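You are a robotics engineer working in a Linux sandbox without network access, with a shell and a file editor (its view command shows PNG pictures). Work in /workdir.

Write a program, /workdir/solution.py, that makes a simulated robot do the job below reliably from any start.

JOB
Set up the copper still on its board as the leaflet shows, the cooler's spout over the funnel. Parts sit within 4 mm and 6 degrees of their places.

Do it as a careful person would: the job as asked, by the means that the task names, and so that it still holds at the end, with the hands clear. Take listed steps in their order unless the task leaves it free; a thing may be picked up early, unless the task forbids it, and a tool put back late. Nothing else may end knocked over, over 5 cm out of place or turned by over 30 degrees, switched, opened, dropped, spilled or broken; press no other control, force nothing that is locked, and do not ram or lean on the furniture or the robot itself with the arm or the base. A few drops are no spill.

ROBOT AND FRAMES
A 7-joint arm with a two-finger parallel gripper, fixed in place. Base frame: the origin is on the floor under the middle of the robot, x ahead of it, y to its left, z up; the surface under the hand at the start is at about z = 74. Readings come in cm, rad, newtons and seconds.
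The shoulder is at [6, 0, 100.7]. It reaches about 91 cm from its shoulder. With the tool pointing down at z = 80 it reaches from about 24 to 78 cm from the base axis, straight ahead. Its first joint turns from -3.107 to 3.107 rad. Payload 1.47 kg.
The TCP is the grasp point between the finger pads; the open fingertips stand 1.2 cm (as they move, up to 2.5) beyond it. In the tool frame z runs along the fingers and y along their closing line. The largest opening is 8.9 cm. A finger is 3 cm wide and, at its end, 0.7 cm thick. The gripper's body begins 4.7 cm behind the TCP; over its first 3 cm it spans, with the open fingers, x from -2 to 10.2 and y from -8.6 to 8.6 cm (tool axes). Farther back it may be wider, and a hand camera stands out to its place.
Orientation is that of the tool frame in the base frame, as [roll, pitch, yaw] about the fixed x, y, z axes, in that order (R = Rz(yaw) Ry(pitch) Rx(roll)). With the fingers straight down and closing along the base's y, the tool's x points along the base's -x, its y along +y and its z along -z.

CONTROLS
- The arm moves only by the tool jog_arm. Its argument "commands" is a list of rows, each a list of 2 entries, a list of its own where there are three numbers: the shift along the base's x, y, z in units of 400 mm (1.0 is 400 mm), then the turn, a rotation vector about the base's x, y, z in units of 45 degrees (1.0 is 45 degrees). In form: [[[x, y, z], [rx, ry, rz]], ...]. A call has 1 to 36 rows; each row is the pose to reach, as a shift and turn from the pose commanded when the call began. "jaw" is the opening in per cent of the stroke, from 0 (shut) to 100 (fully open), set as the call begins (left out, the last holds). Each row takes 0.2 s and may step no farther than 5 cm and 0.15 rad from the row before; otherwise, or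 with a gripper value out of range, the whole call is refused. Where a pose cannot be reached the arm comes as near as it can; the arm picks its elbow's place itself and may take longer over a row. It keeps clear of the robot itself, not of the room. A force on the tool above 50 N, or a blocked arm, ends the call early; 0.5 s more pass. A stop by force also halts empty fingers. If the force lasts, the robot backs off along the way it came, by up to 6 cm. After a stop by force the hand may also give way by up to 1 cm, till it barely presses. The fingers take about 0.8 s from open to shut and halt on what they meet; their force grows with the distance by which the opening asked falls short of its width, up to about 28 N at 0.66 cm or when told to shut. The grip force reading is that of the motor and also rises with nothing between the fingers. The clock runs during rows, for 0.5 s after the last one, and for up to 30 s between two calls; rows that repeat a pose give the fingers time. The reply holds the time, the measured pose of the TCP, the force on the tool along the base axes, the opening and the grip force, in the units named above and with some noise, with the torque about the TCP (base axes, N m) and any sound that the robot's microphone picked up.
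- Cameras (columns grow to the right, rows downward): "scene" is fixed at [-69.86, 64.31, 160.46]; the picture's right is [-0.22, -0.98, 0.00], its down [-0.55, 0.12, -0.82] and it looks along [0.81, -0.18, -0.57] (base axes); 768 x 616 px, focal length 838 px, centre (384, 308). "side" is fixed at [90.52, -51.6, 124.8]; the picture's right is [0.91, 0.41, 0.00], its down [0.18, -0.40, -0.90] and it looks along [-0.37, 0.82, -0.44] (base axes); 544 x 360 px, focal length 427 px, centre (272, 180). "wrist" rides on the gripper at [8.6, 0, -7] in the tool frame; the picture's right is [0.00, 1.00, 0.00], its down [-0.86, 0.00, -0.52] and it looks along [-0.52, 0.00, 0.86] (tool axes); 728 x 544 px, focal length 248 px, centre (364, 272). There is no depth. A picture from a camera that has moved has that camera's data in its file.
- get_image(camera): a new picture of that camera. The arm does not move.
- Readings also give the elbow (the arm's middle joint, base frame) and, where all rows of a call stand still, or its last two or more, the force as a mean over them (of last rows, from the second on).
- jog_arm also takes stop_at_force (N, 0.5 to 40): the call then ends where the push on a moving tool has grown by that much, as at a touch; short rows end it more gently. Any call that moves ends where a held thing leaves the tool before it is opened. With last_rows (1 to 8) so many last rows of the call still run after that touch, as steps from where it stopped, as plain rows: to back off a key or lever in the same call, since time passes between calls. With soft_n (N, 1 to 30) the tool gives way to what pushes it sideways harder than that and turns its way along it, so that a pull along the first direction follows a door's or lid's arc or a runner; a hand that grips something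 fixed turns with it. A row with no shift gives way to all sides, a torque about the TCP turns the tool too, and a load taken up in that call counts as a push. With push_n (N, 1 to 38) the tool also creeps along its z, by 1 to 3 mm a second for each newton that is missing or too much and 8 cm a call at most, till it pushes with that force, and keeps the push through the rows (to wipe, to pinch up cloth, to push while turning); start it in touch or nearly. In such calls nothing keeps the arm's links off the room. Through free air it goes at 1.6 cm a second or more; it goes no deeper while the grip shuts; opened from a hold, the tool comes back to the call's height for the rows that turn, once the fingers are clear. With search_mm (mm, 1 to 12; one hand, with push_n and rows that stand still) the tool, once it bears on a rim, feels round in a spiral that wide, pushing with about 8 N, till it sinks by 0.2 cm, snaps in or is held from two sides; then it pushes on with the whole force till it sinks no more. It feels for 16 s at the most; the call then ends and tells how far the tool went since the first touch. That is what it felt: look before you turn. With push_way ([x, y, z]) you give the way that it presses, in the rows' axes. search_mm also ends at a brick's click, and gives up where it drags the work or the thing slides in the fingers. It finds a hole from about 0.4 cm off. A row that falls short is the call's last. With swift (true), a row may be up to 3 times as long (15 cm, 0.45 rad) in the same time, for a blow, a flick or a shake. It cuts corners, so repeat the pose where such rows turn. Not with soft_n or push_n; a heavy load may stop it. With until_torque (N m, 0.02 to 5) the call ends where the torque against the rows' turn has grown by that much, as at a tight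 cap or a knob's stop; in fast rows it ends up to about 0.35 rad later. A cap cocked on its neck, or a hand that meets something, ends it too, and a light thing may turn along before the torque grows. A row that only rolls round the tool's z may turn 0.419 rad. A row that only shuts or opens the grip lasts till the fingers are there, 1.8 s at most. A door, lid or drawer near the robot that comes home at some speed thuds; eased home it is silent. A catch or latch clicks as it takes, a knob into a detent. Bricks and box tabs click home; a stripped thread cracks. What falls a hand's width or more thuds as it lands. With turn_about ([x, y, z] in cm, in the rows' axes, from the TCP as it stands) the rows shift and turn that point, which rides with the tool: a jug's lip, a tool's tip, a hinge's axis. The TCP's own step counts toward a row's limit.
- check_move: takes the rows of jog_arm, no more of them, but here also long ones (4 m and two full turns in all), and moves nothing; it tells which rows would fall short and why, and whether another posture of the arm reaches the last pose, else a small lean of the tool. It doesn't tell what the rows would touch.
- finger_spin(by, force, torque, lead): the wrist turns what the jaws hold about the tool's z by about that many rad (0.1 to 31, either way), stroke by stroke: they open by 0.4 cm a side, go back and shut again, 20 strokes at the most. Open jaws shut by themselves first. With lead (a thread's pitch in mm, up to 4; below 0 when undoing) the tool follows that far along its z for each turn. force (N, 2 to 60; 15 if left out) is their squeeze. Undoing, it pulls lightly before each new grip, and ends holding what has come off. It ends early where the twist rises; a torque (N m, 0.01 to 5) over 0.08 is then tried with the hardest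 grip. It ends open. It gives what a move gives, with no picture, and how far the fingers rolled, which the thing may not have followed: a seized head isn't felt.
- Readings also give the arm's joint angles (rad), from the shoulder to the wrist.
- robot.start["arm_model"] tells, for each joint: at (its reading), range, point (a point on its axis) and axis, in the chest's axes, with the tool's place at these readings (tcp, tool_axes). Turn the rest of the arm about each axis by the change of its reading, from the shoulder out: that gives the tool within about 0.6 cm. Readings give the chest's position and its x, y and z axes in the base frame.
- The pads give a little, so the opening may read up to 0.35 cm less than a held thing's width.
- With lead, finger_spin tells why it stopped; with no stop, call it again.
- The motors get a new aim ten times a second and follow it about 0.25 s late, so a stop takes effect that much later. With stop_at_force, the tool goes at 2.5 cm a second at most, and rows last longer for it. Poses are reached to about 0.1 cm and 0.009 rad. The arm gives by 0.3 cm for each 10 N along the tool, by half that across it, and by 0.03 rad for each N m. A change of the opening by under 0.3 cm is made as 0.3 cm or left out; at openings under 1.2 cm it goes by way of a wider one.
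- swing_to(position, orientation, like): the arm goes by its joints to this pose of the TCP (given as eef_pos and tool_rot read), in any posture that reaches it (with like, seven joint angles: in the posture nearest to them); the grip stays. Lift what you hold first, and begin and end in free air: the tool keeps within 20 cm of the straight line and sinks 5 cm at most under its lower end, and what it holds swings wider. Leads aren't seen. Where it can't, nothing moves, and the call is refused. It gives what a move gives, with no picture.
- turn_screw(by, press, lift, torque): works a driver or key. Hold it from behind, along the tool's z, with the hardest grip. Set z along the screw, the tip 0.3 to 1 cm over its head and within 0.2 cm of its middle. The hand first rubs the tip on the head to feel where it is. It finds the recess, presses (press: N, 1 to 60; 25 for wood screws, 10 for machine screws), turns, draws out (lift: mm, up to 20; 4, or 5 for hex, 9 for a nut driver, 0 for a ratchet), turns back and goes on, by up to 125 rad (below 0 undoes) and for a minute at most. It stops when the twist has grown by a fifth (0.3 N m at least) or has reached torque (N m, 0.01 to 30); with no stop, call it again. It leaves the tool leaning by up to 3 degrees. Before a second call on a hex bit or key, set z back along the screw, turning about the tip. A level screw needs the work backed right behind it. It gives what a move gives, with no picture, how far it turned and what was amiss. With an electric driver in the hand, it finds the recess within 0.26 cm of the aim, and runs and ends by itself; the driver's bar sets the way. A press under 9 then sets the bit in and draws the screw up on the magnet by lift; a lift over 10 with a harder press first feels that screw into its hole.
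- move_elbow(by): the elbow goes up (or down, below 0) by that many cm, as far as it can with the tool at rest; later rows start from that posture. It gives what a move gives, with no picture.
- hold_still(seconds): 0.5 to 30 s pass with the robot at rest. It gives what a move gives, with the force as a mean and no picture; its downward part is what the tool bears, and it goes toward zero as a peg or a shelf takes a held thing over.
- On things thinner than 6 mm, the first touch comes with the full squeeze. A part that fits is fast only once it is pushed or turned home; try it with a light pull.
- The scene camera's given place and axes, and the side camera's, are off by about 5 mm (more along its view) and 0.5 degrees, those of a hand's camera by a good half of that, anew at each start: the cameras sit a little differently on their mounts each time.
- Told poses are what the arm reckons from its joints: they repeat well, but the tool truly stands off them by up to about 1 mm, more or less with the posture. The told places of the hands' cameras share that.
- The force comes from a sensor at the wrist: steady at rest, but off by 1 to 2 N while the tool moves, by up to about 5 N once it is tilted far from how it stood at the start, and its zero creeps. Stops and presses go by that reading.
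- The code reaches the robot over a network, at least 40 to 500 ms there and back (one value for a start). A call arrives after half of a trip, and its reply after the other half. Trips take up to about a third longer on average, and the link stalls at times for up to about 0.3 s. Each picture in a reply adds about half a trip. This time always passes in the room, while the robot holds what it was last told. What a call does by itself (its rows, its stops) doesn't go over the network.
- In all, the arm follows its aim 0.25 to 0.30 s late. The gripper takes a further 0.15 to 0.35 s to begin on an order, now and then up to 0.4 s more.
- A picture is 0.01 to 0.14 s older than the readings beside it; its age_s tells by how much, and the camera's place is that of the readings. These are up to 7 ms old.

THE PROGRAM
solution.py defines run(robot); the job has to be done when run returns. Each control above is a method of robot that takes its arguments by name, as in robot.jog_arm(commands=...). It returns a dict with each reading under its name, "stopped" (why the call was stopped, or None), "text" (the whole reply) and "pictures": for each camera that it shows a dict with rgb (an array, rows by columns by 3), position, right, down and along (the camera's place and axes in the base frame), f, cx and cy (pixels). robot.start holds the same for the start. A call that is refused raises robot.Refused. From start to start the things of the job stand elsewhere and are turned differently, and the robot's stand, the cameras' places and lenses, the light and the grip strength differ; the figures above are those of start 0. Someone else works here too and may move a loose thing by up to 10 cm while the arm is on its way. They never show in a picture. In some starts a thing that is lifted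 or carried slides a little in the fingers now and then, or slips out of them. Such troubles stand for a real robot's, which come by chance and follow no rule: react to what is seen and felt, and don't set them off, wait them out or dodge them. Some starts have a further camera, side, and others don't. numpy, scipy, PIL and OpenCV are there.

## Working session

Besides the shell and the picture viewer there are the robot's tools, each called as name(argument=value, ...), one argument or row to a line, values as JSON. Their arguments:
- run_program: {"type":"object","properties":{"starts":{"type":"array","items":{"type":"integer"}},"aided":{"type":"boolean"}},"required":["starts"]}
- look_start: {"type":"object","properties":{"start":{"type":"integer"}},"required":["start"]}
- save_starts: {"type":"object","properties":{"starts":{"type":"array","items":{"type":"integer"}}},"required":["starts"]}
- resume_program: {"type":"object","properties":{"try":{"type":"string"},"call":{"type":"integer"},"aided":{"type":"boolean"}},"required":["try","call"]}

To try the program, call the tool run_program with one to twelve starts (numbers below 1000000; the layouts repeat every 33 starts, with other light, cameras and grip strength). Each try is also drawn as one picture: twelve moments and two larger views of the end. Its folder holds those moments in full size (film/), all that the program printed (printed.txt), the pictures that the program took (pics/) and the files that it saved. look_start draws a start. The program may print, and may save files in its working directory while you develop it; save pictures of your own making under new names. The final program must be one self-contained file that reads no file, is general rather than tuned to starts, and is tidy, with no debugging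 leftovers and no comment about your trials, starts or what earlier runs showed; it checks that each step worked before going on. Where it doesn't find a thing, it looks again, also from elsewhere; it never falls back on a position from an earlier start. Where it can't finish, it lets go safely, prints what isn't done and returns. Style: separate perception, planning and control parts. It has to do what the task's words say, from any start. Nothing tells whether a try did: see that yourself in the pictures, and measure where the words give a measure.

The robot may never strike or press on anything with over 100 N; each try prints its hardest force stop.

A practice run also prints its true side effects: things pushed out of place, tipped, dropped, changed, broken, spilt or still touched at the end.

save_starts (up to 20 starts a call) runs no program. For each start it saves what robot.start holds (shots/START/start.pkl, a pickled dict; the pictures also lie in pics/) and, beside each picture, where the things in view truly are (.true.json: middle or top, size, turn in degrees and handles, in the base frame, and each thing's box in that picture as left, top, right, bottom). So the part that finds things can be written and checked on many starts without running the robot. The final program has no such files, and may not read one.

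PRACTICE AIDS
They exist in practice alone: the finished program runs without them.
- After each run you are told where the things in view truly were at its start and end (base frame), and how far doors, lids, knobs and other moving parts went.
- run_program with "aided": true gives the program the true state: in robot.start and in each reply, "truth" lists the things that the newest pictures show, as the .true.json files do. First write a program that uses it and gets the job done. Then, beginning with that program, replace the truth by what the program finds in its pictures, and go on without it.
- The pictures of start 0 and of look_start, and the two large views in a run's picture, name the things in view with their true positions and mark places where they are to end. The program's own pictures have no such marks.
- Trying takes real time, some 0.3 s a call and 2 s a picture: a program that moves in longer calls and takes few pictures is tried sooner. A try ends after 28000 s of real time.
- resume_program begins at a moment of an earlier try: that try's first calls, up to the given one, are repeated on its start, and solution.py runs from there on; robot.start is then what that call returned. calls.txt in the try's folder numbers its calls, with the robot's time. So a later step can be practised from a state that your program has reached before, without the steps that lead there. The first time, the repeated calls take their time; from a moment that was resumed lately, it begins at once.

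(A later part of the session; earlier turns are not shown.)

```bash
cd /workdir; cat src/a_head.py src/b_shapes.py
```

```text
"""Sets up the copper still on its board, in the order of the leaflet.

Lengths are in cm and angles in rad. A pose is a 4 x 4 matrix; a part's own frame has its
origin in the middle of its foot and z along its axis. The file has five sections: geometry,
the parts, perception, planning and control.
"""
from copy import copy
from dataclasses import dataclass, replace
from functools import cached_property

import cv2
import numpy as np
from scipy.ndimage import maximum_filter
from scipy.spatial.transform import Rotation

# ======================================================================================
# Geometry
# ======================================================================================

UP = np.array([0.0, 0.0, 1.0])
BENCH = 74.0


def rot_x(a):
    c, s = np.cos(a), np.sin(a)
    return np.array([[1, 0, 0], [0, c, -s], [0, s, c]])


def rot_y(a):
    c, s = np.cos(a), np.sin(a)
    return np.array([[c, 0, s], [0, 1, 0], [-s, 0, c]])


def rot_z(a):
    c, s = np.cos(a), np.sin(a)
    return np.array([[c, -s, 0], [s, c, 0], [0, 0, 1]])


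def rot_of(vector):
    return cv2.Rodrigues(np.asarray(vector, float))[0]


def vector_of(rotation):
    return Rotation.from_matrix(rotation).as_rotvec()


def pose(place=(0, 0, 0), rotation=None):
    result = np.eye(4)
    result[:3, 3] = place
    if rotation is not None:
        result[:3, :3] = rotation
    return result


def poses(places, rotations):
    result = np.tile(np.eye(4), (len(places), 1, 1))
    result[:, :3, 3], result[:, :3, :3] = places, rotations
    return result


def inverse(frame):
    back = frame[:3, :3].T
    return pose(-back @ frame[:3, 3], back)


def apply(frame, points):
    return np.asarray(points, float) @ frame[:3, :3].T + frame[:3, 3]


def apply_each(frames, points):
    """The same points in each of many frames."""
    return points @ frames[..., :3, :3].swapaxes(-1, -2) + frames[..., None, :3, 3]


def shifted(frames, by):
    result = np.array(frames) + np.zeros(np.shape(by)[:-1] + (1, 1))
    result[..., :3, 3] += by
    return result


def turned(frame, rotation, pivot):
    """The frame after a turn about a point, both given in the outer frame."""
    return pose(pivot + rotation @ (frame[:3, 3] - pivot), rotation @ frame[:3, :3])


def unit(vectors):
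    return vectors / np.maximum(np.linalg.norm(vectors, axis=-1, keepdims=True), 1e-9)


def wrap(angle, period=2 * np.pi):
    return (angle + period / 2) % period - period / 2


def heading(vector):
    return float(np.arctan2(vector[1], vector[0]))


def yaw_of(frame):
    return heading(frame[:3, 0])


def lean_of(frame):
    return float(np.arccos(np.clip(frame[2, 2], -1, 1)))


def rotation_between(a, b):
    axis = np.cross(a, b)
    return rot_of(unit(axis) * np.arctan2(np.linalg.norm(axis), a @ b))


def spread(count):
    """Evenly spaced fractions strictly between 0 and 1."""
    count = max(1, int(round(count)))
    return (np.arange(count) + 0.5) / count


def grid(*axes):
    return np.stack(np.meshgrid(*axes, indexing='ij'), -1).reshape(-1, len(axes))


def steps(reach, step):
    count = int(round(reach / step))
    return np.arange(-count, count + 1) * step


def circle(radius, height, count):
    a = 2 * np.pi * spread(count)
    return np.c_[radius * np.cos(a), radius * np.sin(a), np.full(len(a), height)]


class Lathe:
    """A turned solid. Its profile runs up the outside and back down the inside.

    A profile point is (radius, height, colour of the face that follows[, 'edge']).
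    """

    CELL = 0.02

    def __init__(self, profile, at=(0, 0, 0), outlined=True):
        self.rz = np.array([p[:2] for p in profile], float)
        self.colours = [p[2] for p in profile]
        self.creases = [p[:2] for p in profile if len(p) > 3]
        self.at = np.array(at, float)
        self.outlined = outlined
        self.steps = np.roll(self.rz, -1, 0) - self.rz
        self.normals = unit(self.steps[:, ::-1] * [1, -1])
        raster = np.zeros((self.rz.max(0)[::-1] / self.CELL).astype(int) + 4, np.uint8)
        cv2.fillPoly(raster, [np.round((self.rz / self.CELL + [0, 1]) * 16).astype(np.int32)], 1, shift=4)
        outside, inside = (cv2.distanceTransform(r, cv2.DIST_L2, cv2.DIST_MASK_PRECISE) for r in (1 - raster, raster))
        self.raster = (outside - np.maximum(inside - 1, 0)) * self.CELL

    def distance(self, points):
        p = points - self.at
        col = (np.hypot(p[..., 0], p[..., 1]) / self.CELL + 0.5).astype(int)
        row = (p[..., 2] / self.CELL + 1.5).astype(int)
        rows, cols = self.raster.shape
        near_row, near_col = np.clip(row, 0, rows - 1), np.minimum(col, cols - 1)
        within = self.raster[near_row, near_col]
        return np.where(within < 0, within, np.hypot(within, self.CELL * np.hypot(row - near_row, col - near_col)))

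    def edges(self, eye, spacing):
        points, tangents = [np.zeros((0, 3))], [np.zeros((0, 3))]
        for radius, height in self.creases:
            ring = circle(radius, height, max(8, 2 * np.pi * radius / spacing))
            points.append(ring)
            tangents.append(np.c_[-ring[:, 1], ring[:, 0], 0 * ring[:, 0]] / radius)
        if self.outlined:
            p, t = self._contour(eye - self.at, spacing)
            points.append(p)
            tangents.append(t)
        return np.vstack(points) + self.at, np.vstack(tangents)

    def _contour(self, eye, spacing):
        """Where the line of sight grazes the rounded outside."""
        top = int(np.argmax(self.rz[:, 1]))
        faces = [i for i in range(top) if self.steps[i, 1] > 0.05]
        normals = self.normals[faces]
        ends = []
        for k, i in enumerate(faces):
            pair = []
            for j in (k - 1, k + 1):
                smooth = 0 <= j < len(faces) and abs(faces[j] - i) == 1 and normals[j] @ normals[k] > 0.85
                pair.append(unit(normals[j] + normals[k]) if smooth else normals[k])
            ends.append(pair)
        share = np.linspace(0, 1, 25)[None, :, None]
        ends = np.array(ends)
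        normal = ends[:, :1] * (1 - share) + ends[:, 1:] * share
        r, z = np.moveaxis(self.rz[faces][:, None] + self.steps[faces][:, None] * share, -1, 0)
        cosine = (normal[..., 0] * r - normal[..., 1] * (eye[2] - z)) / (
            normal[..., 0] * max(np.hypot(eye[0], eye[1]), 1e-3))
        grazed = np.abs(cosine) < 1
        points, tangents = [], []
        for side in (-1, 1):
            a = heading(eye) + side * np.arccos(np.clip(cosine, -1, 1))
            curve = np.stack([r * np.cos(a), r * np.sin(a), z], -1)
            length = np.linalg.norm(np.diff(curve, axis=1), axis=-1) * (grazed[:, 1:] & grazed[:, :-1])
            count = np.floor(np.cumsum(length) / spacing + 0.5)
            chosen = (np.diff(count, prepend=0) > 0).reshape(length.shape)
            outward = np.stack([normal[..., 0] * np.cos(a), normal[..., 0] * np.sin(a), normal[..., 1]], -1)
            points.append(curve[:, 1:][chosen])
            tangents.append(unit(np.cross(outward[:, 1:][chosen], points[-1] - eye)))
        return np.vstack(points), np.vstack(tangents)

    def skin(self, spacing):
        for start, step, normal, colour in zip(self.rz, self.steps, self.normals, self.colours):
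            if colour:
                for share in spread(np.linalg.norm(step) / spacing):
                    radius, height = start + share * step
                    ring = circle(radius, height, max(3, 2 * np.pi * radius / spacing))
                    yield ring + self.at, ring * [1, 1, 0] / radius * normal[0] + UP * normal[1], colour


class Tube:
    """A round tube along a line of points."""

    def __init__(self, line, radius, colour):
        self.line, self.radius, self.colour = np.array(line, float), radius, colour

    def distance(self, points):
        nearest = np.full(points.shape[:-1], np.inf)
        for start, step in zip(self.line, np.diff(self.line, axis=0)):
            share = np.clip((points - start) @ step / (step @ step), 0, 1)
            nearest = np.minimum(nearest, np.linalg.norm(points - start - share[..., None] * step, axis=-1))
        return nearest - self.radius

    def _axis(self, spacing):
        steps = np.diff(self.line, axis=0)
        run = np.r_[0, np.cumsum(np.linalg.norm(steps, axis=1))]
        at = spread(run[-1] / spacing) * run[-1]
        index = np.searchsorted(run, at) - 1
        along = unit(steps)[index]
        return self.line[index] + along * (at - run[index])[:, None], along

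    def edges(self, eye, spacing):
        axis, along = self._axis(spacing)
        side = self.radius * unit(np.cross(along, axis - eye))
        return np.vstack([axis + side, axis - side]), np.vstack([along, along])

    def skin(self, spacing):
        axis, along = self._axis(spacing)
        first = unit(np.cross(along, [0.01, 1, 0.01]))
        for normal in (first, -first, np.cross(along, first), -np.cross(along, first)):
            yield axis + self.radius * normal, normal, self.colour


class Block:
    """A box, given by two opposite corners and a turn about the origin.

    `edged` names the edges that show in a picture: 'all', 'top' or 'upright'.
    """

    def __init__(self, low, high, colour, edged='all', rotation=np.eye(3)):
        self.low, self.size = np.array(low, float), np.subtract(high, low)
        self.colour, self.edged, self.rotation = colour, edged, rotation

    def distance(self, points):
        beyond = np.abs(points @ self.rotation - self.low - self.size / 2) - self.size / 2
        return np.linalg.norm(np.maximum(beyond, 0), axis=-1) + np.minimum(beyond.max(-1), 0)

    def _point(self, shares):
        return (self.low + self.size * shares) @ self.rotation.T

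    def edges(self, eye, spacing):
        points, tangents = [], []
        for axis in {'all': (0, 1, 2), 'top': (0, 1), 'upright': (2,)}[self.edged]:
            share = spread(self.size[axis] / spacing)
            for corner in ((0, 1), (1, 1)) if self.edged == 'top' else ((0, 0), (0, 1), (1, 0), (1, 1)):
                points.append(self._point(np.insert(np.tile(np.array(corner, float), (len(share), 1)), axis, share, 1)))
                tangents.append(np.tile(self.rotation[:, axis], (len(share), 1)))
        return np.vstack(points), np.vstack(tangents)

    def skin(self, spacing):
        for axis in range(3):
            flat = grid(*[spread(self.size[k] / spacing) for k in range(3) if k != axis])
            for side in (0, 1):
                normal = self.rotation[:, axis] * (2 * side - 1)
                yield self._point(np.insert(flat, axis, side, 1)), np.tile(normal, (len(flat), 1)), self.colour


class Shape:
    """The solids of one thing, and what an eye sees of them."""

    def __init__(self, *solids):
        self.solids = solids
        self._skins = {}
        points = self.skin(0.5)[0]
        self.middle = (points.min(0) + points.max(0)) / 2
        self.size = float(np.linalg.norm(points - self.middle, axis=1).max()) + 0.2
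        self.grain = max(float(np.sqrt(len(points) / 1600)), 0.24)

    def skin(self, spacing):
        """Points spread over the surface, with their normals and colour names."""
        if spacing not in self._skins:
            patches = [patch for solid in self.solids for patch in solid.skin(spacing)]
            self._skins[spacing] = (np.vstack([p[0] for p in patches]), np.vstack([p[1] for p in patches]),
                                    np.concatenate([[p[2]] * len(p[0]) for p in patches]))
        return self._skins[spacing]

    def distance(self, points):
        return np.min([solid.distance(points) for solid in self.solids], axis=0)

    @cached_property
    def body_and_limbs(self):
        """The round solids and the others, as two shapes."""
        return [Shape(*[solid for solid in self.solids if isinstance(solid, Lathe) == kind]) for kind in (True, False)]

    def marks(self, frames):
        """Numbers that differ between two poses by about as far as the shape's points do."""
        return np.concatenate([apply_each(frames, self.middle[None])[..., 0, :],
                               0.6 * self.size * frames[..., :3, 0], 0.4 * self.size * frames[..., :3, 2]], axis=-1)

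    def hides(self, points, eye, step=0.12):
        """For each point, whether the shape lies between it and the eye."""
        sight = unit(eye - points)
        closest = ((self.middle - points) * sight).sum(1)
        miss = np.linalg.norm(points + closest[:, None] * sight - self.middle, axis=1)
        near = np.flatnonzero((miss < self.size) & (closest > -self.size))
        hidden = np.zeros(len(points), bool)
        if len(near):
            first = np.maximum(closest[near] - self.size, 0.1)
            run = first[:, None] + np.arange(0, 2 * self.size, max(step, self.size / 60))
            probes = points[near, None] + run[..., None] * sight[near, None]
            hidden[near] = (self.distance(probes) < -0.015).any(1)
        return hidden

    def outline(self, eye, spacing):
        """The visible edge points and their tangents."""
        found = [solid.edges(eye, spacing) for solid in self.solids]
        points, tangents = np.vstack([f[0] for f in found]), np.vstack([f[1] for f in found])
        seen = ~self.hides(points, eye)
        return points[seen], tangents[seen]

    def faces(self, eye, spacing):
        """The visible skin points and their colour names."""
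        points, normals, colours = self.skin(spacing)
        facing = (normals * unit(eye - points)).sum(1)
        chosen = np.flatnonzero(facing > 0.1 + 0.9 * (np.arange(len(points)) * 0.618 % 1) ** 2)
        chosen = chosen[~self.hides(points[chosen], eye, 0.2)]
        return points[chosen], colours[chosen]


# ======================================================================================
# The parts
# ======================================================================================

E = 'edge'
LEGS = np.radians([45, 135, 225, 315])


def board_ring(along, inner, outer):
    return Lathe([(inner - 0.15, 1.6, None), (outer, 1.6, None), (outer, 2.2, 'brass', E), (inner, 2.2, None, E)],
                 at=(along, 0, 0), outlined=False)


def rack_hole(along, radius):
    return Lathe([(0, 1.5, None), (radius, 1.5, None), (radius, 1.6, None, E), (0, 1.6, None)], at=(along, 0, 0), outlined=False)


SHAPES = {
    'board': Shape(Block((-20, -7.5, 0), (20, 7.5, 1.55), 'wood', 'top'),
                   board_ring(-12.5, 5.85, 6.2), board_ring(-12.5, 2.75, 3.1),
                   board_ring(7.0, 4.2, 4.58), board_ring(15.7, 2.75, 3.1)),
    'burner': Shape(Lathe([
        (0, 0, 'brass'), (2.5, 0, 'brass', E), (2.5, 2.5, 'brass'), (2.45, 2.75, 'brass'), (2.25, 3.05, 'brass'),
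        (1.7, 3.45, 'brass'), (1.2, 3.65, 'brass'), (1.2, 4.2, 'brass', E), (0.9, 4.2, None, E), (0.7, 3.8, None),
        (0.7, 2.5, None), (0, 2.5, None)])),
    'wick': Shape(Lathe([
        (0, 0, 'brass'), (0.6, 0, 'brass', E), (0.6, 1.4, 'brass'), (1.1, 1.4, 'brass', E), (1.1, 2.4, 'brass', E),
        (0.42, 2.6, 'white', E), (0.45, 3.3, 'white', E), (0.32, 3.5, 'white', E), (0, 3.5, None)])),
    'stand': Shape(
        Lathe([(4.88, 0, None, E), (5.6, 0, 'iron', E), (5.6, 0.6, 'iron', E), (4.88, 0.6, 'iron', E)], outlined=False),
        Lathe([(4.0, 7.2, None, E), (5.6, 7.2, 'iron', E), (5.6, 7.8, 'iron', E), (4.15, 7.8, 'iron', E), (4.0, 7.6, 'iron')],
              outlined=False),
        *[Block((4.92, -0.45, 0.6), (5.5, 0.45, 7.2), 'iron', 'upright', rot_z(a)) for a in LEGS]),
    'dish': Shape(Lathe([
        (0, 0, 'clay'), (3.9, 0, 'clay'), (3.9, 0.6, 'clay'), (5.6, 0.6, 'clay'), (5.8, 0.9, 'clay'), (5.8, 2.0, 'clay', E),
        (5.37, 2.0, 'clay', E), (4.7, 1.0, 'clay', E), (0, 1.0, None)])),
    'pot': Shape(Lathe([
        (0, 0, 'copper'), (4.2, 0, 'copper'), (5.27, 1.3, 'copper'), (5.8, 2.9, 'copper'), (5.8, 3.5, 'copper'), (5.6, 4.45, 'copper'),
        (4.6, 6.0, 'copper'), (2.9, 7.1, 'copper', E), (2.9, 8.4, 'copper', E), (2.65, 8.4, 'lining', E),
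        (2.55, 6.9, 'lining'), (0, 6.9, None)])),
    'column': Shape(Lathe([
        (1.97, 0, 'copper'), (2.3, 0, 'copper', E), (2.5, 0.3, 'copper'), (2.5, 1.1, 'copper'), (2.9, 1.15, 'copper', E),
        (2.9, 5.8, 'copper', E), (2.65, 5.8, 'lining', E), (2.55, 1.65, 'lining'), (1.97, 1.65, 'lining')])),
    'basket': Shape(Lathe([
        (0, 0, 'steel'), (2.45, 0, 'steel', E), (2.45, 2.65, 'lavender', E), (0.3, 2.65, 'steel'), (0.3, 4.55, 'steel'),
        (0.7, 4.6, 'steel', E), (0.7, 5.8, 'steel', E), (0.5, 6.0, 'steel', E), (0, 6.0, None)])),
    'helmet': Shape(Lathe([
        (0, 0, 'copper'), (2.35, 0, 'copper', E), (2.5, 0.3, 'copper'), (2.5, 1.1, 'copper'), (2.88, 1.1, 'copper'),
        (2.88, 1.65, 'copper'), (3.42, 2.5, 'copper'), (3.6, 3.25, 'copper'), (3.37, 4.1, 'copper'), (2.55, 5.05, 'copper'),
        (1.15, 5.9, 'copper', E), (1.15, 7.4, 'copper', E), (0.9, 7.4, 'lining', E), (0.72, 7.0, 'lining'),
        (0.72, 5.45, 'lining'), (0, 5.45, None)])),
    'flask': Shape(Lathe([
        (0, 0, 'glass'), (2.3, 0, 'glass'), (2.5, 0.3, 'glass'), (2.52, 0.8, 'lavender', E), (2.52, 2.2, 'glass', E),
        (2.4, 2.9, 'glass'), (1.2, 4.3, 'glass'), (1.2, 5.6, 'glass', E), (0.9, 5.6, 'glass', E), (0.9, 4.3, 'glass'),
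        (0, 4.3, None)])),
    'funnel': Shape(Lathe([
        (0.4, 0, 'white'), (0.82, 0, 'white', E), (0.82, 1.5, None), (1.2, 1.5, 'white'), (2.2, 3.0, 'white', E), (2.2, 3.8, 'white', E),
        (1.88, 3.8, 'white', E), (1.88, 3.2, 'white'), (0.45, 1.55, None)])),
    'pedestal': Shape(Lathe([
        (0, 0, 'beech'), (4.0, 0, 'beech', E), (4.0, 1.0, 'beech', E), (2.4, 1.8, 'beech'), (2.1, 2.2, 'beech'),
        (2.1, 7.0, 'beech'), (2.5, 7.4, 'beech'), (4.0, 8.1, 'beech', E), (4.0, 9.2, 'beech', E), (3.22, 9.2, 'beech', E),
        (2.92, 8.5, 'beech'), (0, 8.5, None)])),
    'bucket': Shape(
        Lathe([(0, 0, 'copper'), (2.8, 0, 'copper'), (2.8, 0.6, 'copper'), (3.96, 0.68, 'copper', E),
               (4.6, 8.6, 'copper', E), (4.28, 8.6, 'lining', E), (3.65, 1.0, 'lining'), (0, 1.0, None)]),
        Tube([(4.1, 0, 2.2), (8.2, 0, 2.15), (8.8, 0, 1.5), (8.75, 0, 0.5)], 0.35, 'brass')),
    'coil': Shape(
        Lathe([(0, 0, 'copper'), (3.55, 0, 'copper', E), (3.55, 0.4, 'copper', E), (0, 0.4, None)], outlined=False),
        Lathe([(2.25, 0.5, None), (3.0, 0.5, 'copper'), (3.0, 6.3, 'copper'), (2.25, 6.3, 'copper')], outlined=False),
        Lathe([(0, 6.3, None), (0.5, 6.3, 'copper'), (0.5, 9.2, None), (1.15, 9.7, 'brass', E), (1.15, 11.6, 'brass', E),
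               (0.9, 11.6, 'brass', E), (0.72, 11.2, None), (0.72, 9.8, None), (0, 9.8, None)])),
    'pipe': Shape(
        Tube([(-8.7, 0, 8.87), (-3.5, 0, 10.6), (4.2, 0, 8.92), (8.7, 0, 6.45), (9.73, 0, 4.5), (9.75, 0, 1.7)], 0.6, 'copper'),
        Lathe([(0, 5.8, None), (0.6, 5.8, None), (0.6, 7.0, None), (1.15, 7.0, 'brass'), (1.15, 7.3, 'brass', E), (1.0, 7.3, 'brass'), (1.0, 10.6, 'brass', E),
               (0.55, 10.6, None, E), (0.5, 9.0, None), (0, 9.0, None)], at=(-9.75, 0, 0)),
        Lathe([(0, 0, None), (0.6, 0, None), (0.6, 1.2, None), (1.15, 1.2, 'brass', E), (1.15, 1.65, 'brass', E), (0, 1.65, None)], at=(9.75, 0, 0), outlined=False)),
    'thermometer': Shape(Lathe([
        (0, 0, 'steel'), (0.38, 0, 'steel'), (0.38, 1.6, 'steel'), (0.75, 1.6, 'steel'), (0.75, 2.4, 'steel'),
        (1.6, 2.4, 'steel', E), (1.6, 3.5, 'steel', E), (1.42, 3.53, 'white', E), (0, 3.53, None)])),
    'cradle': Shape(Block((-8.1, -1.6, -0.4), (8.3, 1.6, 0.4), 'oak', 'top'),
                    Block((-11.4, -1.6, -0.4), (-8.1, 1.6, 7.0), 'oak'),
                    Block((8.3, -1.6, -0.4), (11.5, 1.6, 1.2), 'oak', 'top')),
    'rack': Shape(Block((-7.5, -2, 0), (7.5, 2, 1.6), 'oak', 'top'), rack_hole(-5, 0.7), rack_hole(0, 0.42), rack_hole(5, 0.9)),
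    'leaflet': Shape(Block((-21.1, 0, -0.2), (21.1, 30.0, 0.1), 'paper', 'top', rot_x(np.radians(60.5)))),
}

# Mean and spread of log(red / green), log(blue / green) and log(brightness), less those of the bench.
COLOURS = {
    'bench': ((0.0, 0.0, -0.1), (0.035, 0.035, 0.3)),
    'beech': ((0.25, -0.45, 0.38), (0.07, 0.08, 0.35)),
    'brass': ((0.25, -0.65, -0.4), (0.13, 0.28, 0.55)),
    'clay': ((0.49, -0.37, 0.15), (0.07, 0.08, 0.3)),
    'copper': ((0.54, -0.45, -0.7), (0.2, 0.27, 0.55)),
    'glass': ((-0.07, 0.1, -0.4), (0.08, 0.08, 0.35)),
    'iron': ((0.04, -0.01, -0.8), (0.05, 0.05, 0.28)),
    'lavender': ((0.13, 0.29, 0.0), (0.06, 0.1, 0.45)),
    'lining': ((0.28, -0.17, -0.95), (0.17, 0.14, 0.45)),
    'oak': ((0.4, -0.38, -0.15), (0.06, 0.09, 0.38)),
    'paper': ((0.04, -0.07, 0.7), (0.07, 0.09, 0.3)),
    'steel': ((0.0, 0.0, -0.3), (0.06, 0.06, 0.6)),
    'white': ((0.03, -0.05, 0.62), (0.06, 0.08, 0.35)),
    'wood': ((0.43, -0.37, -0.5), (0.07, 0.11, 0.3)),
}

SPINS = 24
PLACE_TOLERANCE = 0.4
TURN_TOLERANCE = np.radians(4.5)


@dataclass
class Grip:
    """Where a part is held: the pads, `width` apart, bear along the line `band` between them.

    `fold` tells how many turns about its axis leave the part the same, `spins` at how many it can be
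    taken, from `phase` on, and `rolls` how the hand may lean sideways. A band off the axis means that the fingers pinch a
    wall. With `deeper`, they go on by up to that much, until they touch.
    """
    width: float
    band: tuple
    fold: int = SPINS
    spins: int = SPINS
    phase: float = 0.0
    rolls: tuple = (0,)
    roll_axis: tuple = (1, 0, 0)
    deeper: float = 0.0

    @property
    def pinch(self):
        return self.band[0][1] != 0


def across(radius, low, high):
    return Grip(2 * radius, ((0, 0, low), (0, 0, high)))


@dataclass(eq=False)
class Step:
    """One step of the leaflet: `part` is lowered by `entry` into its place on `base`.

    `place` is given in the board's frame. `play` is how far the part can be off its base's axis.
    A step with a `spot` sets the part aside there instead.
    """
    part: str
    base: str
    place: tuple
    entry: float
    grip: Grip
    play: float = 0.0
    spot: np.ndarray = None

    @property
    def rise(self):
        """How high over its place the part is lined up."""
        return self.entry + 2.0

    @property
    def bases(self):
        return () if self.spot is not None else (self.base, 'coil') if self.part == 'pipe' else (self.base,)

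    def aside(self, spot):
        return replace(self, entry=1.5, spot=spot)


STILL, COOLER, RECEIVER = -12.5, 7.0, 15.7
STEPS = [
    Step('burner', 'board', (STILL, 0, 1.6), 0.6, across(2.5, 0.3, 2.5)),
    Step('wick', 'burner', (STILL, 0, 4.4), 1.4, across(1.1, 1.4, 2.4)),
    Step('stand', 'board', (STILL, 0, 1.6), 6.3, Grip(1.9, ((0, 4.65, 7.2), (0, 4.65, 7.8)), fold=4, spins=4, phase=LEGS[0], rolls=(-0.045,))),
    Step('dish', 'stand', (STILL, 0, 8.8), 0.6, Grip(1.15, ((0, 5.1, 0.88), (0, 5.62, 1.9)), rolls=(-0.47,), deeper=0.5)),
    Step('pot', 'dish', (STILL, 0, 9.8), 1.0, across(2.95, 7.1, 8.4), play=0.2),
    Step('column', 'pot', (STILL, 0, 17.0), 1.1, across(2.9, 1.2, 5.8)),
    Step('basket', 'column', (STILL, 0, 18.6), 4.2, across(0.7, 4.6, 5.8)),
    Step('helmet', 'column', (STILL, 0, 21.6), 3.0, across(1.15, 5.9, 7.4)),
    Step('flask', 'board', (RECEIVER, 0, 1.6), 0.6, across(1.2, 4.3, 5.6)),
    Step('funnel', 'flask', (RECEIVER, 0, 5.7), 1.5, across(2.2, 3.0, 3.8)),
    Step('pedestal', 'board', (COOLER, 0, 1.6), 0.6, across(4.0, 8.1, 9.2)),
    Step('bucket', 'pedestal', (COOLER, 0, 10.2), 0.6, Grip(0.7, ((0, 4.2, 6.0), (0, 4.4, 8.6)), fold=1, rolls=(-0.08,))),
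    Step('coil', 'bucket', (COOLER, 0, 11.3), 7.6, across(1.15, 9.7, 11.6)),
    Step('pipe', 'helmet', ((STILL + COOLER) / 2, 0, 21.7), 1.2,
         Grip(1.2, ((-2.6, 0, 10.4), (1.4, 0, 9.53)), fold=1, spins=1,
              rolls=tuple(np.radians([0, 15, -15, 30, -30, 45, -45])), roll_axis=(0.977, 0, -0.213))),
    Step('thermometer', 'pipe', (STILL, 0, 30.75), 1.6, across(1.6, 2.4, 3.5)),
]
STEP_OF = {step.part: step for step in STEPS}


def has_yaw(name):
    return name not in STEP_OF or STEP_OF[name].grip.fold < SPINS


def rests_of(name):
    """The poses in which a part can lie on a level top when it is not upright."""
    points = SHAPES[name].skin(0.25)[0]
    leans = np.radians(np.arange(-180 * has_yaw(name), 182, 2))
    ups = np.c_[0 * leans, np.sin(leans), np.cos(leans)]
    heights = -(points @ ups.T).min(0)
    found = []
    for shift in (0, -0.4, 0.4):
        weight_height = heights + ups @ (points.mean(0) + shift * UP)
        for index in np.flatnonzero(maximum_filter(-weight_height, 9, mode='mirror') == -weight_height):
            if all(abs(wrap(leans[index] - other)) > 0.2 for other in [0, *leans[found]]):
                found.append(index)
    return [pose(heights[index] * UP, rot_x(leans[index])) for index in found]


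def seat_of(step, things):
    """Where a part has to go, given where the things under it truly are."""
    if step.spot is not None:
        return step.spot
    seat = things['board'] @ pose(step.place)
    if step.part == 'pipe':
        head, foot = apply(things['helmet'], [0, 0, 7.4]), apply(things['coil'], [0, 0, 11.6])
        return pose(np.r_[(head + foot)[:2] / 2, seat[2, 3]], rot_z(heading(foot - head)))
    if step.base != 'board':
        socket = apply(things[step.base], np.subtract(step.place, STEP_OF[step.base].place))
        off = (socket - seat[:3, 3])[:2]
        seat[:2, 3] += unit(off) * max(0.0, np.linalg.norm(off) - step.play)
    return seat


def misfit(step, things):
    """How far a part is from its place, as a share of what is allowed."""
    if any(name not in things for name in (step.part, 'board', *step.bases)):
        return np.inf
    error = inverse(seat_of(step, things)) @ things[step.part]
    turn = abs(yaw_of(error)) if step.grip.fold == 1 else 0.0
    return max(np.linalg.norm(error[:3, 3]) / PLACE_TOLERANCE, max(lean_of(error), turn) / TURN_TOLERANCE)


def steps_left(things, lenient=()):
    """The steps whose parts are not in place, or rest on parts that are not."""
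    left = []
    for step in STEPS:
        if misfit(step, things) > 1 + (step.part in lenient) or any(other.part in step.bases for other in left):
            left.append(step)
    return left
```

```bash
cd /workdir; cat src/c_hand.py src/d_see.py
```

```text
# ======================================================================================
# The robot
# ======================================================================================

FULL_OPENING = 8.88
PAD_HALF_WIDTH = 1.5
PAD_LENGTH = 3.6
CAMERA_PLACE = np.array([8.6, 0.0, -7.0])
CAMERA_SIGHT = np.array([-0.516, 0.0, 0.857])
DOWN = np.diag([1.0, -1.0, -1.0])

SHOULDER = np.array([6.0, 0.0, 100.7])
LINKS = np.array([[0, 0, 0], [0, 0, 0], [0, 0, 29.3], [5.25, 0, 0], [-7.75, 0, 34.25], [0, 0, 0], [-7.6, 0, 9.7]])
FLANGE_TO_TCP = 15.0
JOINT_LOW = np.array([-2.95, -1.9, -2.9, 0.52, -2.9, -1.55, -2.95])
JOINT_HIGH = np.array([2.95, 1.95, 2.9, 3.1, 2.9, 3.0, 2.95])
WRIST_FLIP = 2.0


def fingertip(opening):
    """How far beyond the TCP the fingers end; they swing on links as they close."""
    return float(np.sqrt(5.5 ** 2 - (opening / 2 - 0.9) ** 2) - 3.0)


def prism(half_width, outline):
    """The corners of a plate whose outline is given in the tool's y and z."""
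    return np.array([(x, y, z) for x in (-half_width, half_width) for y, z in outline])


def finger_outlines(opening):
    """One finger and its links, as seen along the tool's x."""
    y, z = opening / 2, fingertip(opening)
    return ([(y, z), (y + 0.7, z), (y + 1.25, z - PAD_LENGTH), (y, z - PAD_LENGTH)],
            [(y - 0.1, z - PAD_LENGTH), (y + 1.7, z - 3.7), (y + 4.2, z - 6.6), (y + 4.2, z - 8.0),
             (4.0, -9.5), (1.0, -7.0), (max(y - 1.2, 0), z - 4.8)])


def finger_solids(opening):
    """Both fingers and their links, each solid as a set of corners."""
    return [prism(PAD_HALF_WIDTH, outline) * [1, side, 1] for side in (-1, 1) for outline in finger_outlines(opening)]


def along_outline(outline, spacing):
    corners = np.array(outline, float)
    return np.vstack([np.linspace(a, b, int(np.ceil(np.linalg.norm(b - a) / spacing)), endpoint=False)
                      for a, b in zip(corners, np.roll(corners, -1, 0))])


def finger_points(opening, links=True):
    """Points on the fingers' surface, in the tool frame."""
    finger, link = finger_outlines(opening)
    points = [(x, y, z) for x in (-1.5, -0.5, 0.5, 1.5) for y, z in along_outline(finger, 0.95)]
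    if links:
        points += [(x, y, z) for x in (-1.5, 0, 1.5) for y, z in along_outline(link, 1.6)]
    return np.vstack([points, np.multiply(points, [1, -1, 1])])


def box_points(low, high, spacing=1.6):
    points = grid(*[np.linspace(a, b, int(np.ceil((b - a) / spacing)) + 1) for a, b in zip(low, high)])
    return points[(np.isclose(points, low) | np.isclose(points, high)).any(1)]


BODY_POINTS = np.vstack([box_points((-2.6, -5.1, -10), (2.6, 5.1, -4.7), 1.8), box_points((-5.7, -2, -12), (-3, 2, -8), 2.0),
                         box_points((7.5, -1.5, -10), (10.9, 1.5, -5.8), 1.7), box_points((4, -1.5, -13), (8, 1.5, -10), 3.0)])


def forward(joints):
    """For rows of joint angles: the tool's pose, and a point on and the axis of each joint."""
    rotation = np.tile(np.eye(3), (len(joints), 1, 1))
    place = np.tile(SHOULDER, (len(joints), 1))
    points, axes = [], []
    for index, link in enumerate(LINKS):
        place = place + rotation @ link
        a, b, about = (2, 0, 1) if index % 2 else (0, 1, 2)
        cos, sin = np.cos(joints[:, index, None]), np.sin(joints[:, index, None])
        first, second = rotation[:, :, a].copy(), rotation[:, :, b].copy()
        rotation[:, :, a], rotation[:, :, b] = cos * first + sin * second, cos * second - sin * first
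        points.append(place)
        axes.append(rotation[:, :, about].copy())
    tools = poses(place + FLANGE_TO_TCP * rotation[:, :, 2], rotation * [-1, -1, 1])
    return tools, np.stack(points, 1), np.stack(axes, 1)


def arm_spheres(joints):
    """Spheres that enclose the arm behind the gripper: their middles for each row, and their radii."""
    _, points, axes = forward(joints)
    elbow, wrist, flange = points[:, 3], points[:, 5], points[:, 6]
    spheres = [(flange + along * axes[:, 6], 4.6) for along in (3, -1, -5, -9)]
    spheres += [(wrist + aside * axes[:, 5], 5.2) for aside in (-4.5, 0, 4.5)]
    spheres += [(wrist - back * axes[:, 4] + aside * axes[:, 5], 5.0) for back in (6, 12) for aside in (-3, 3)]
    spheres += [(wrist - back * axes[:, 4], 5.2) for back in (17, 22, 27)]
    spheres += [(elbow + aside * axes[:, 3], 7.5) for aside in (-4, 4)]
    spheres += [((elbow + wrist - 27 * axes[:, 4]) / 2, 7.0), ((elbow + 2 * points[:, 2] + SHOULDER) / 4, 7.5)]
    return np.stack([s[0] for s in spheres], 1), np.array([s[1] for s in spheres])


def solve_joints(tools, joints, rounds, ease=np.ones(7)):
    """Moves rows of joint angles toward the tool poses by least squares; also tells which got there."""
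    for remaining in range(rounds, -1, -1):
        now, points, axes = forward(joints)
        turn = vector_of(tools[:, :3, :3] @ now[:, :3, :3].swapaxes(1, 2))
        error = np.c_[(tools[:, :3, 3] - now[:, :3, 3]) / 30, turn]
        reached = np.linalg.norm(error, axis=1) < 0.003
        if reached.all() or not remaining:
            return joints, reached
        motion = np.concatenate([np.cross(axes, now[:, None, :3, 3] - points) / 30, axes], 2) * ease[:, None]
        step = (motion @ np.linalg.solve(motion.swapaxes(1, 2) @ motion + 0.002 * np.eye(6), error[..., None]))[..., 0] * ease
        joints = np.clip(joints + step / np.maximum(1, np.abs(step).max(1, keepdims=True) / 0.4), JOINT_LOW, JOINT_HIGH)


def usual_joints(tools):
    """Joint angles for the tool poses with the elbow up; also tells which poses are in reach."""
    offset = tools[:, :3, 3] - 12 * tools[:, :3, 2] - SHOULDER
    joints = np.tile([0, 0.3, 0, 1.6, 0, 1.1, 0], (len(tools), 1))
    joints[:, 0] = np.arctan2(offset[:, 1], offset[:, 0])
    rest = forward(joints)[0][:, :3, :3].swapaxes(1, 2) @ tools[:, :3, :3]
    joints[:, 6] = np.arctan2(rest[:, 1, 0] - rest[:, 0, 1], rest[:, 0, 0] + rest[:, 1, 1])
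    return solve_joints(tools, joints, 24, np.array([1, 1, 0.25, 1, 1, 1, 1]))


def joints_along(tools, start):
    """The joint angles with which the arm follows a path, or None where it cannot."""
    track = [np.asarray(start, float)[None]]
    for tool in tools:
        joints, reached = solve_joints(tool[None], track[-1], 12)
        if not reached[0] or np.abs(joints - track[-1]).max() > 0.5 or abs(joints[0, 4]) > WRIST_FLIP:
            return None
        track.append(joints)
    return np.vstack(track[1:])


def to_polar(tool):
    """A tool pose as seen from the shoulder: bearing, distance, height, twist and two angles of lean."""
    offset = tool[:3, 3] - SHOULDER
    attitude = rot_z(-heading(offset)) @ tool[:3, :3] @ DOWN
    lean = rotation_between(UP, attitude[:, 2])
    twist = yaw_of(lean.T @ attitude)
    return np.r_[heading(offset), np.hypot(*offset[:2]), tool[2, 3], twist, (rot_z(-twist) @ vector_of(lean))[:2]]


def from_polar(polar):
    bearing, distance, height, twist, *lean = polar
    place = np.r_[SHOULDER[:2] + distance * np.array([np.cos(bearing), np.sin(bearing)]), height]
    return pose(place, rot_z(bearing + twist) @ rot_of([*lean, 0]) @ DOWN)


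# ======================================================================================
# Perception
# ======================================================================================

ORIENTATIONS = 8


class Mount:
    """How a camera truly sits, as a correction in its own axes to where it is said to be."""

    def __init__(self, nominal=None):
        self.nominal = nominal
        self.error = np.zeros(6)

    def matrix(self):
        return pose(self.error[:3], rot_of(self.error[3:]))


def camera_pose(raw):
    return pose(raw['position'], Rotation.from_matrix(np.c_[raw['right'], raw['down'], raw['along']]).as_matrix())


class Picture:
    """One camera picture. `tool` and `opening` are given for the camera on the hand."""

    def __init__(self, raw, mount, tool=None, opening=None):
        self.rgb = np.asarray(raw['rgb'], np.uint8)
        self.told = camera_pose(raw) if tool is None else tool @ mount.nominal
        self.focal = float(raw['f'])
        self.centre = np.array([raw['cx'], raw['cy']]) - 0.5
        self.mount, self.tool, self.opening = mount, tool, opening
        self.smooth = cv2.GaussianBlur(self.rgb.astype(np.float32), (0, 0), 0.7)
        self.mask_hand()
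        self._gradients()

    @property
    def frame(self):
        return self.told @ self.mount.matrix()

    @property
    def eye(self):
        return self.frame[:3, 3]

    def project(self, points):
        local = apply(inverse(self.frame), points)
        return self.centre + self.focal * local[..., :2] / np.maximum(local[..., 2:], 0.5)

    def flow(self, points):
        """Pixels moved per cm that each point moves, as (point, picture axis, room axis)."""
        frame = self.frame
        local = apply(inverse(frame), points)
        depth = np.maximum(local[:, 2], 0.5)[:, None, None]
        return self.focal / depth * (frame[:3, :2].T - local[:, :2, None] / depth * frame[:3, 2])

    def pixels(self, uv):
        """Flat indices of the pixels at uv; what lies outside gets a pixel of the unusable border."""
        rows, cols = self.usable.shape
        return (np.clip(uv[..., 1] + 0.5, 0, rows - 1).astype(np.int32) * cols
                + np.clip(uv[..., 0] + 0.5, 0, cols - 1).astype(np.int32))

    def shows(self, points):
        return self.usable.ravel()[self.pixels(self.project(points))] > 0

    def mask_hand(self):
        """Marks the pixels that show the room, as the mount is now known."""
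        self.usable, self._cache = np.zeros(self.rgb.shape[:2], np.uint8), {}
        self.usable[3:-3, 3:-3] = 1
        if self.tool is not None:
            hand = np.zeros_like(self.usable)
            body = prism(2.7, [(-5.3, -4.6), (5.3, -4.6), (5.3, -7.5), (-5.3, -7.5)])
            for corners in finger_solids(self.opening) + [body]:
                uv = np.round(self.project(apply(self.tool, corners))).astype(np.int32)
                cv2.fillConvexPoly(hand, cv2.convexHull(uv), 1)
            self.usable[cv2.dilate(hand, np.ones((9, 9), np.uint8)) > 0] = 0

    def leaving_out(self, things):
        """The picture without the pixels that show these things; of the board, only its rings are left out."""
        rest = copy(self)
        rest.usable = self.usable.copy()
        for name, frame in things.items():
            shape = SHAPES[name].body_and_limbs[0] if name == 'board' else SHAPES[name]
            points = apply(frame, shape.skin(0.6)[0])
            points = points[self.shows(points)]
            radii = (2.0 if name == 'leaflet' else 0.5) * self.focal / apply(inverse(self.frame), points)[:, 2]
            for (u, v), radius in zip(self.project(points), radii):
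                cv2.circle(rest.usable, (round(u), round(v)), round(float(np.clip(radius, 1, 30))), 0, -1)
        return rest

    def _gradients(self):
        gx, gy = (cv2.Sobel(self.smooth, -1, *d, ksize=3) / 8 for d in ((1, 0), (0, 1)))
        self.tensor = np.dstack([(gx * gx).sum(2), (gx * gy).sum(2), (gy * gy).sum(2)])
        energy = np.sqrt(self.tensor[::3, ::3, 0] + self.tensor[::3, ::3, 2])
        self.grain = max(float(np.percentile(energy[self.usable[::3, ::3] > 0], 30)), 0.7)

    def edge_strength(self, tensor, normal):
        """From 0 to 1: how clearly the gradients show an edge with this normal."""
        nx, ny = normal[..., 0], normal[..., 1]
        across = tensor[..., 0] * nx * nx + 2 * tensor[..., 1] * nx * ny + tensor[..., 2] * ny * ny
        along = tensor[..., 0] + tensor[..., 2] - across
        clear = np.sqrt(np.maximum(across, 0)) - 1.5 * np.sqrt(np.maximum(along, 0)) - 0.3 * self.grain
        clear = np.maximum(clear, 0)
        return clear / (clear + 2.5 * self.grain)

    def likeness(self, colour):
        """For each pixel, from -127 to 127: how much it looks like this colour and unlike the bench."""
        if 'colours' not in self._cache:
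            logs = np.log(self.smooth.reshape(-1, 3) + 6)
            features = logs @ np.float32([[1, 0, 1 / 3], [-1, -1, 1 / 3], [0, 1, 1 / 3]])
            sample = features[::7][self.usable.ravel()[::7] > 0]
            grey = sample[np.abs(sample[:, :2]).max(1) < 0.22]
            features -= np.median(grey if len(grey) else sample, axis=0)
            near = {name: np.exp(-0.5 * (((features - np.float32(mean)) / np.float32(width)) ** 2).sum(1))
                    for name, (mean, width) in COLOURS.items()}
            rival = {name: 0.03 + 0.8 * near['bench'] * (name != 'bench') for name in near}
            self._cache['colours'] = {name: (254 * value / (value + rival[name]) - 127).astype(np.int8) for name, value in near.items()}
        return self._cache['colours'][colour]

    def edge_maps(self, slack):
        """Edge strength for each orientation, widened by `slack` pixels."""
        if ('edges', slack) not in self._cache:
            maps = []
            for a in np.arange(ORIENTATIONS) * np.pi / ORIENTATIONS:
                strength = self.edge_strength(self.tensor, np.array([np.cos(a), np.sin(a)], np.float32))
                strength = (255 * strength * self.usable).astype(np.uint8)
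                if slack:
                    disc = cv2.getStructuringElement(cv2.MORPH_ELLIPSE, (2 * slack + 1,) * 2)
                    strength = cv2.blur(cv2.dilate(strength, disc), (3, 3))
                maps.append(strength.ravel())
            self._cache['edges', slack] = np.array(maps)
        return self._cache['edges', slack]


def in_sight(picture, points, blockers):
    keep = picture.shows(points)
    for other, frame in blockers:
        back = inverse(frame)
        keep[keep] = ~other.hides(apply(back, points[keep]), apply(back, picture.eye))
    return keep


def colour_match(shape, frame, pictures, blockers=()):
    """From -1 to 1: how well the pictures show the thing's colours where it is thought to be."""
    values = [np.zeros(5)]
    for picture in pictures:
        points, colours = shape.faces(apply(inverse(frame), picture.eye), shape.grain)
        points = apply(frame, points)
        keep = in_sight(picture, points, blockers)
        pixels = picture.pixels(picture.project(points))
        values += [picture.likeness(colour)[pixels[keep & (colours == colour)]] for colour in set(colours)]
    return float(np.concatenate(values).mean() / 127)


def edge_points(picture, shape, frame, blockers, pixels_apart):
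    """A thing's edge points that the picture shows and their tangents, in the thing's own frame."""
    distance = np.linalg.norm(apply(frame, shape.middle) - picture.eye)
    spacing = max(pixels_apart * distance / picture.focal, shape.size / 40)
    points, tangents = shape.outline(apply(inverse(frame), picture.eye), spacing)
    keep = in_sight(picture, apply(frame, points), blockers)
    return points[keep], tangents[keep]


def visible_edges(picture, shape, frame, blockers=(), pixels_apart=3.0):
    """A thing's edge points that the picture shows, with their normals in the picture."""
    points, tangents = edge_points(picture, shape, frame, blockers, pixels_apart)
    points = apply(frame, points)
    along = unit(np.einsum('nij,nj->ni', picture.flow(points), tangents @ frame[:3, :3].T))
    return points, along[:, ::-1] * [1, -1]


def match_edges(picture, points, normals, reach):
    """For each point, the offset in pixels to the likeliest edge along its normal, and its strength."""
    if not len(points):
        return np.zeros(0), np.zeros(0)
    run = np.arange(-reach - 0.5, reach + 0.6, 0.5)
    uv = (picture.project(points)[:, None] + run[None, :, None] * normals[:, None]).astype(np.float32)
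    tensor = cv2.remap(picture.tensor, uv[..., 0], uv[..., 1], cv2.INTER_CUBIC)
    nx, ny = normals[:, :1], normals[:, 1:]
    slope = np.sqrt(np.maximum(tensor[..., 0] * nx * nx + 2 * tensor[..., 1] * nx * ny + tensor[..., 2] * ny * ny, 0))
    strength = picture.edge_strength(tensor, normals[:, None])[:, 1:-1]
    peak = (slope[:, 1:-1] >= slope[:, 2:]) & (slope[:, 1:-1] > slope[:, :-2])
    best = np.argmax(strength * peak * np.exp(-(run[1:-1] / reach) ** 2), axis=1)
    rows = np.arange(len(points))
    before, at, after = (slope[rows, best + k] for k in range(3))
    fraction = np.clip((after - before) / np.maximum(2 * (2 * at - before - after), 1e-6), -0.5, 0.5)
    return run[best + 1] + 0.5 * fraction, (strength * peak)[rows, best]


@dataclass
class Sighting:
    """A fitted pose. `support` is the share of the visible edges that were found where they belong."""
    frame: np.ndarray = None
    support: float = 0.0
    count: int = 0
    doubt: np.ndarray = None
    colour: float = 0.0

    @property
    def score(self):
        return self.support + 0.3 * self.colour


def edge_terms(picture, shape, frame, blockers, reach, pixels_apart=3.0):
    """Matched edge points, their pull (pixels per cm), their offsets and their weights."""
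    points, normals = visible_edges(picture, shape, frame, blockers, pixels_apart)
    offsets, strength = match_edges(picture, points, normals, reach)
    pull = np.einsum('ni,nij->nj', normals, picture.flow(points))
    return points, pull, offsets, strength


def robust_step(jacobian, offsets, strength, reach, stiffness, moved, rounds):
    """The change that best explains the offsets, with little heed to stray ones; and its normal matrix."""
    step = np.zeros(len(stiffness))
    for _ in range(rounds):
        weighted = jacobian.T * (strength ** 2 / (1 + ((offsets - jacobian @ step) / (0.3 * reach)) ** 2))
        normal = weighted @ jacobian + np.diag(stiffness)
        step = np.linalg.solve(normal, weighted @ offsets - stiffness * moved)
    return step, normal


def refine(shape, frame, pictures, freedom, blockers=(), axes=np.eye(3), pivot=None, reaches=(4, 3, 2, 1.5)):
    """Fits a pose to the edges in the pictures.

    `freedom` tells how far it may shift along the axes and turn about them; `pivot` is a point of the shape.
    """
    freedom = np.maximum(np.asarray(freedom, float), 1e-5)
    pivot = apply(frame, shape.middle if pivot is None else pivot)
    moved = np.zeros(6)
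    for reach in reaches:
        terms = [edge_terms(picture, shape, frame, blockers, reach) for picture in pictures]
        points, pull, offsets, strength = (np.concatenate(t) for t in zip(*terms))
        jacobian = np.c_[pull @ axes, np.cross(points - pivot, pull) @ axes]
        step, normal = robust_step(jacobian, offsets, strength, reach, freedom ** -2.0, moved, 6)
        moved += step
        frame = shifted(turned(frame, rot_of(axes @ step[3:]), pivot), axes @ step[:3])
        pivot = pivot + axes @ step[:3]
    found = (strength > 0.3) & (np.abs(offsets - jacobian @ step) < 1.0)
    return Sighting(frame, float(found.sum() / max(len(found), 20)), len(found), np.sqrt(np.diag(np.linalg.inv(normal))))


def edge_scores(shape, frame, pictures, options, blockers=(), slack=0):
    """For each of the poses near `frame`, the mean edge strength under the thing's outline."""
    total, count = np.zeros(len(options)), 10
    for picture in pictures:
        points, tangents = edge_points(picture, shape, frame, blockers, 3.0 + slack)
        uv = picture.project(apply_each(options, points))
        along = picture.project(apply_each(options, points + 0.1 * tangents)) - uv
        bins = np.round(np.arctan2(-along[..., 0], along[..., 1]) * ORIENTATIONS / np.pi).astype(int) % ORIENTATIONS
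        total += picture.edge_maps(slack)[bins, picture.pixels(uv)].sum(1) / 255
        count += len(points)
    return total / count


def best_apart(places, scores, count, apart):
    """The indices of the best scores whose places lie apart from each other."""
    scores, chosen = np.array(scores, float), []
    while len(chosen) < count and np.isfinite(scores).any():
        chosen.append(int(np.argmax(scores)))
        scores[np.linalg.norm(places - places[chosen[-1]], axis=1) < apart] = -np.inf
    return chosen


def track(shape, frame, pictures, options, freedom, blockers=(), **more):
    """The best fit of a thing that may have moved from `frame` to any of the poses `options`."""
    scores = edge_scores(shape, frame, pictures, options, blockers, slack=2)
    fits = [refine(shape, frame, pictures, freedom, blockers, **more)]
    marks = shape.marks(options)
    for index in best_apart(marks, scores, 2, 0.4):
        if all(np.linalg.norm(marks[index] - shape.marks(fit.frame)) > 0.2 for fit in fits):
            fits.append(refine(shape, options[index], pictures, freedom, blockers, **more))
    return max(fits, key=lambda fit: fit.support + 0.03 * (fit is fits[0]))


def swivel(shape, frame, pictures, reach, blockers=()):
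    """The turn of a nearly round thing about its own axis at which its legs or spout fit the pictures best."""
    body, limbs = shape.body_and_limbs
    turns = poses(np.zeros((17, 3)), [rot_z(a) for a in np.linspace(-0.14, 0.14, 17)])
    best = (0, frame)
    for angle in steps(reach, 0.28):
        base = frame @ pose(rotation=rot_z(angle))
        scores = sum(edge_scores(limbs, base, pictures, base @ turns, [*blockers, (body, frame)], slack) for slack in (0, 2))
        scores += 0.5 * colour_match(limbs, base @ turns[np.argmax(scores)], pictures, [(body, frame)])
        best = max(best, (scores.max(), base @ turns[np.argmax(scores)]), key=lambda option: option[0])
    return best[1]


def best_views(pictures, shape, frame, count=4):
    """The pictures that show the most of a thing."""
    points = apply(frame, shape.skin(2 * shape.grain)[0])
    return sorted(pictures, key=lambda picture: -picture.shows(points).mean() / np.linalg.norm(picture.eye - frame[:3, 3]))[:count]


def calibrate(things, pictures, mount, reaches=(7, 6, 5, 4, 3, 2, 1.5)):
    """Fits the camera's mount and the places of the standing things together; returns the places."""
    names = [name for name in things if lean_of(things[name]) < 0.05]
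    views = {name: best_views(pictures, SHAPES[name], things[name], 8 if name == 'board' else 5) for name in names}
    things = dict(things)
    stiffness = np.r_[[0.5 ** -2] * 3, [0.008 ** -2] * 3, np.ones(3 * len(names))]
    for reach in reaches:
        rows, offsets, strength = [], [], []
        for index, name in enumerate(names):
            frame = things[name]
            for picture in views[name]:
                points, pull, offset, clear = edge_terms(picture, SHAPES[name], frame, blockers_of(things, name), reach, 4.0)
                axes, row = picture.frame[:3, :3], np.zeros((len(points), len(stiffness)))
                row[:, :6] = np.c_[-pull @ axes, -np.cross(points - picture.eye, pull) @ axes]
                row[:, 6 + 3 * index:9 + 3 * index] = np.c_[pull[:, :2], np.cross(points - frame[:3, 3], pull)[:, 2] * has_yaw(name)]
                rows.append(row)
                offsets.append(offset)
                strength.append(clear * (0.3 if name == 'leaflet' else 1))
        moved = np.r_[mount.error, np.zeros(3 * len(names))]
        step = robust_step(np.vstack(rows), np.concatenate(offsets), np.concatenate(strength), reach, stiffness, moved, 8)[0]
        mount.error = mount.error + step[:6]
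        for name, (x, y, yaw) in zip(names, step[6:].reshape(-1, 3)):
            things[name] = shifted(turned(things[name], rot_z(yaw), things[name][:3, 3]), [x, y, 0])
    return things


def without(things, *names):
    return {name: frame for name, frame in things.items() if name not in names}


def blockers_of(things, name, frame=None):
    """The things that may hide a part of this one: the near ones, and those that stand high."""
    place = (things[name] if frame is None else frame)[:3, 3]
    return [(SHAPES[other], at) for other, at in without(things, name, 'leaflet').items()
            if at[2, 3] > BENCH + 5 or np.linalg.norm(at[:2, 3] - place[:2]) < SHAPES[name].size + SHAPES[other].size + 12]
```

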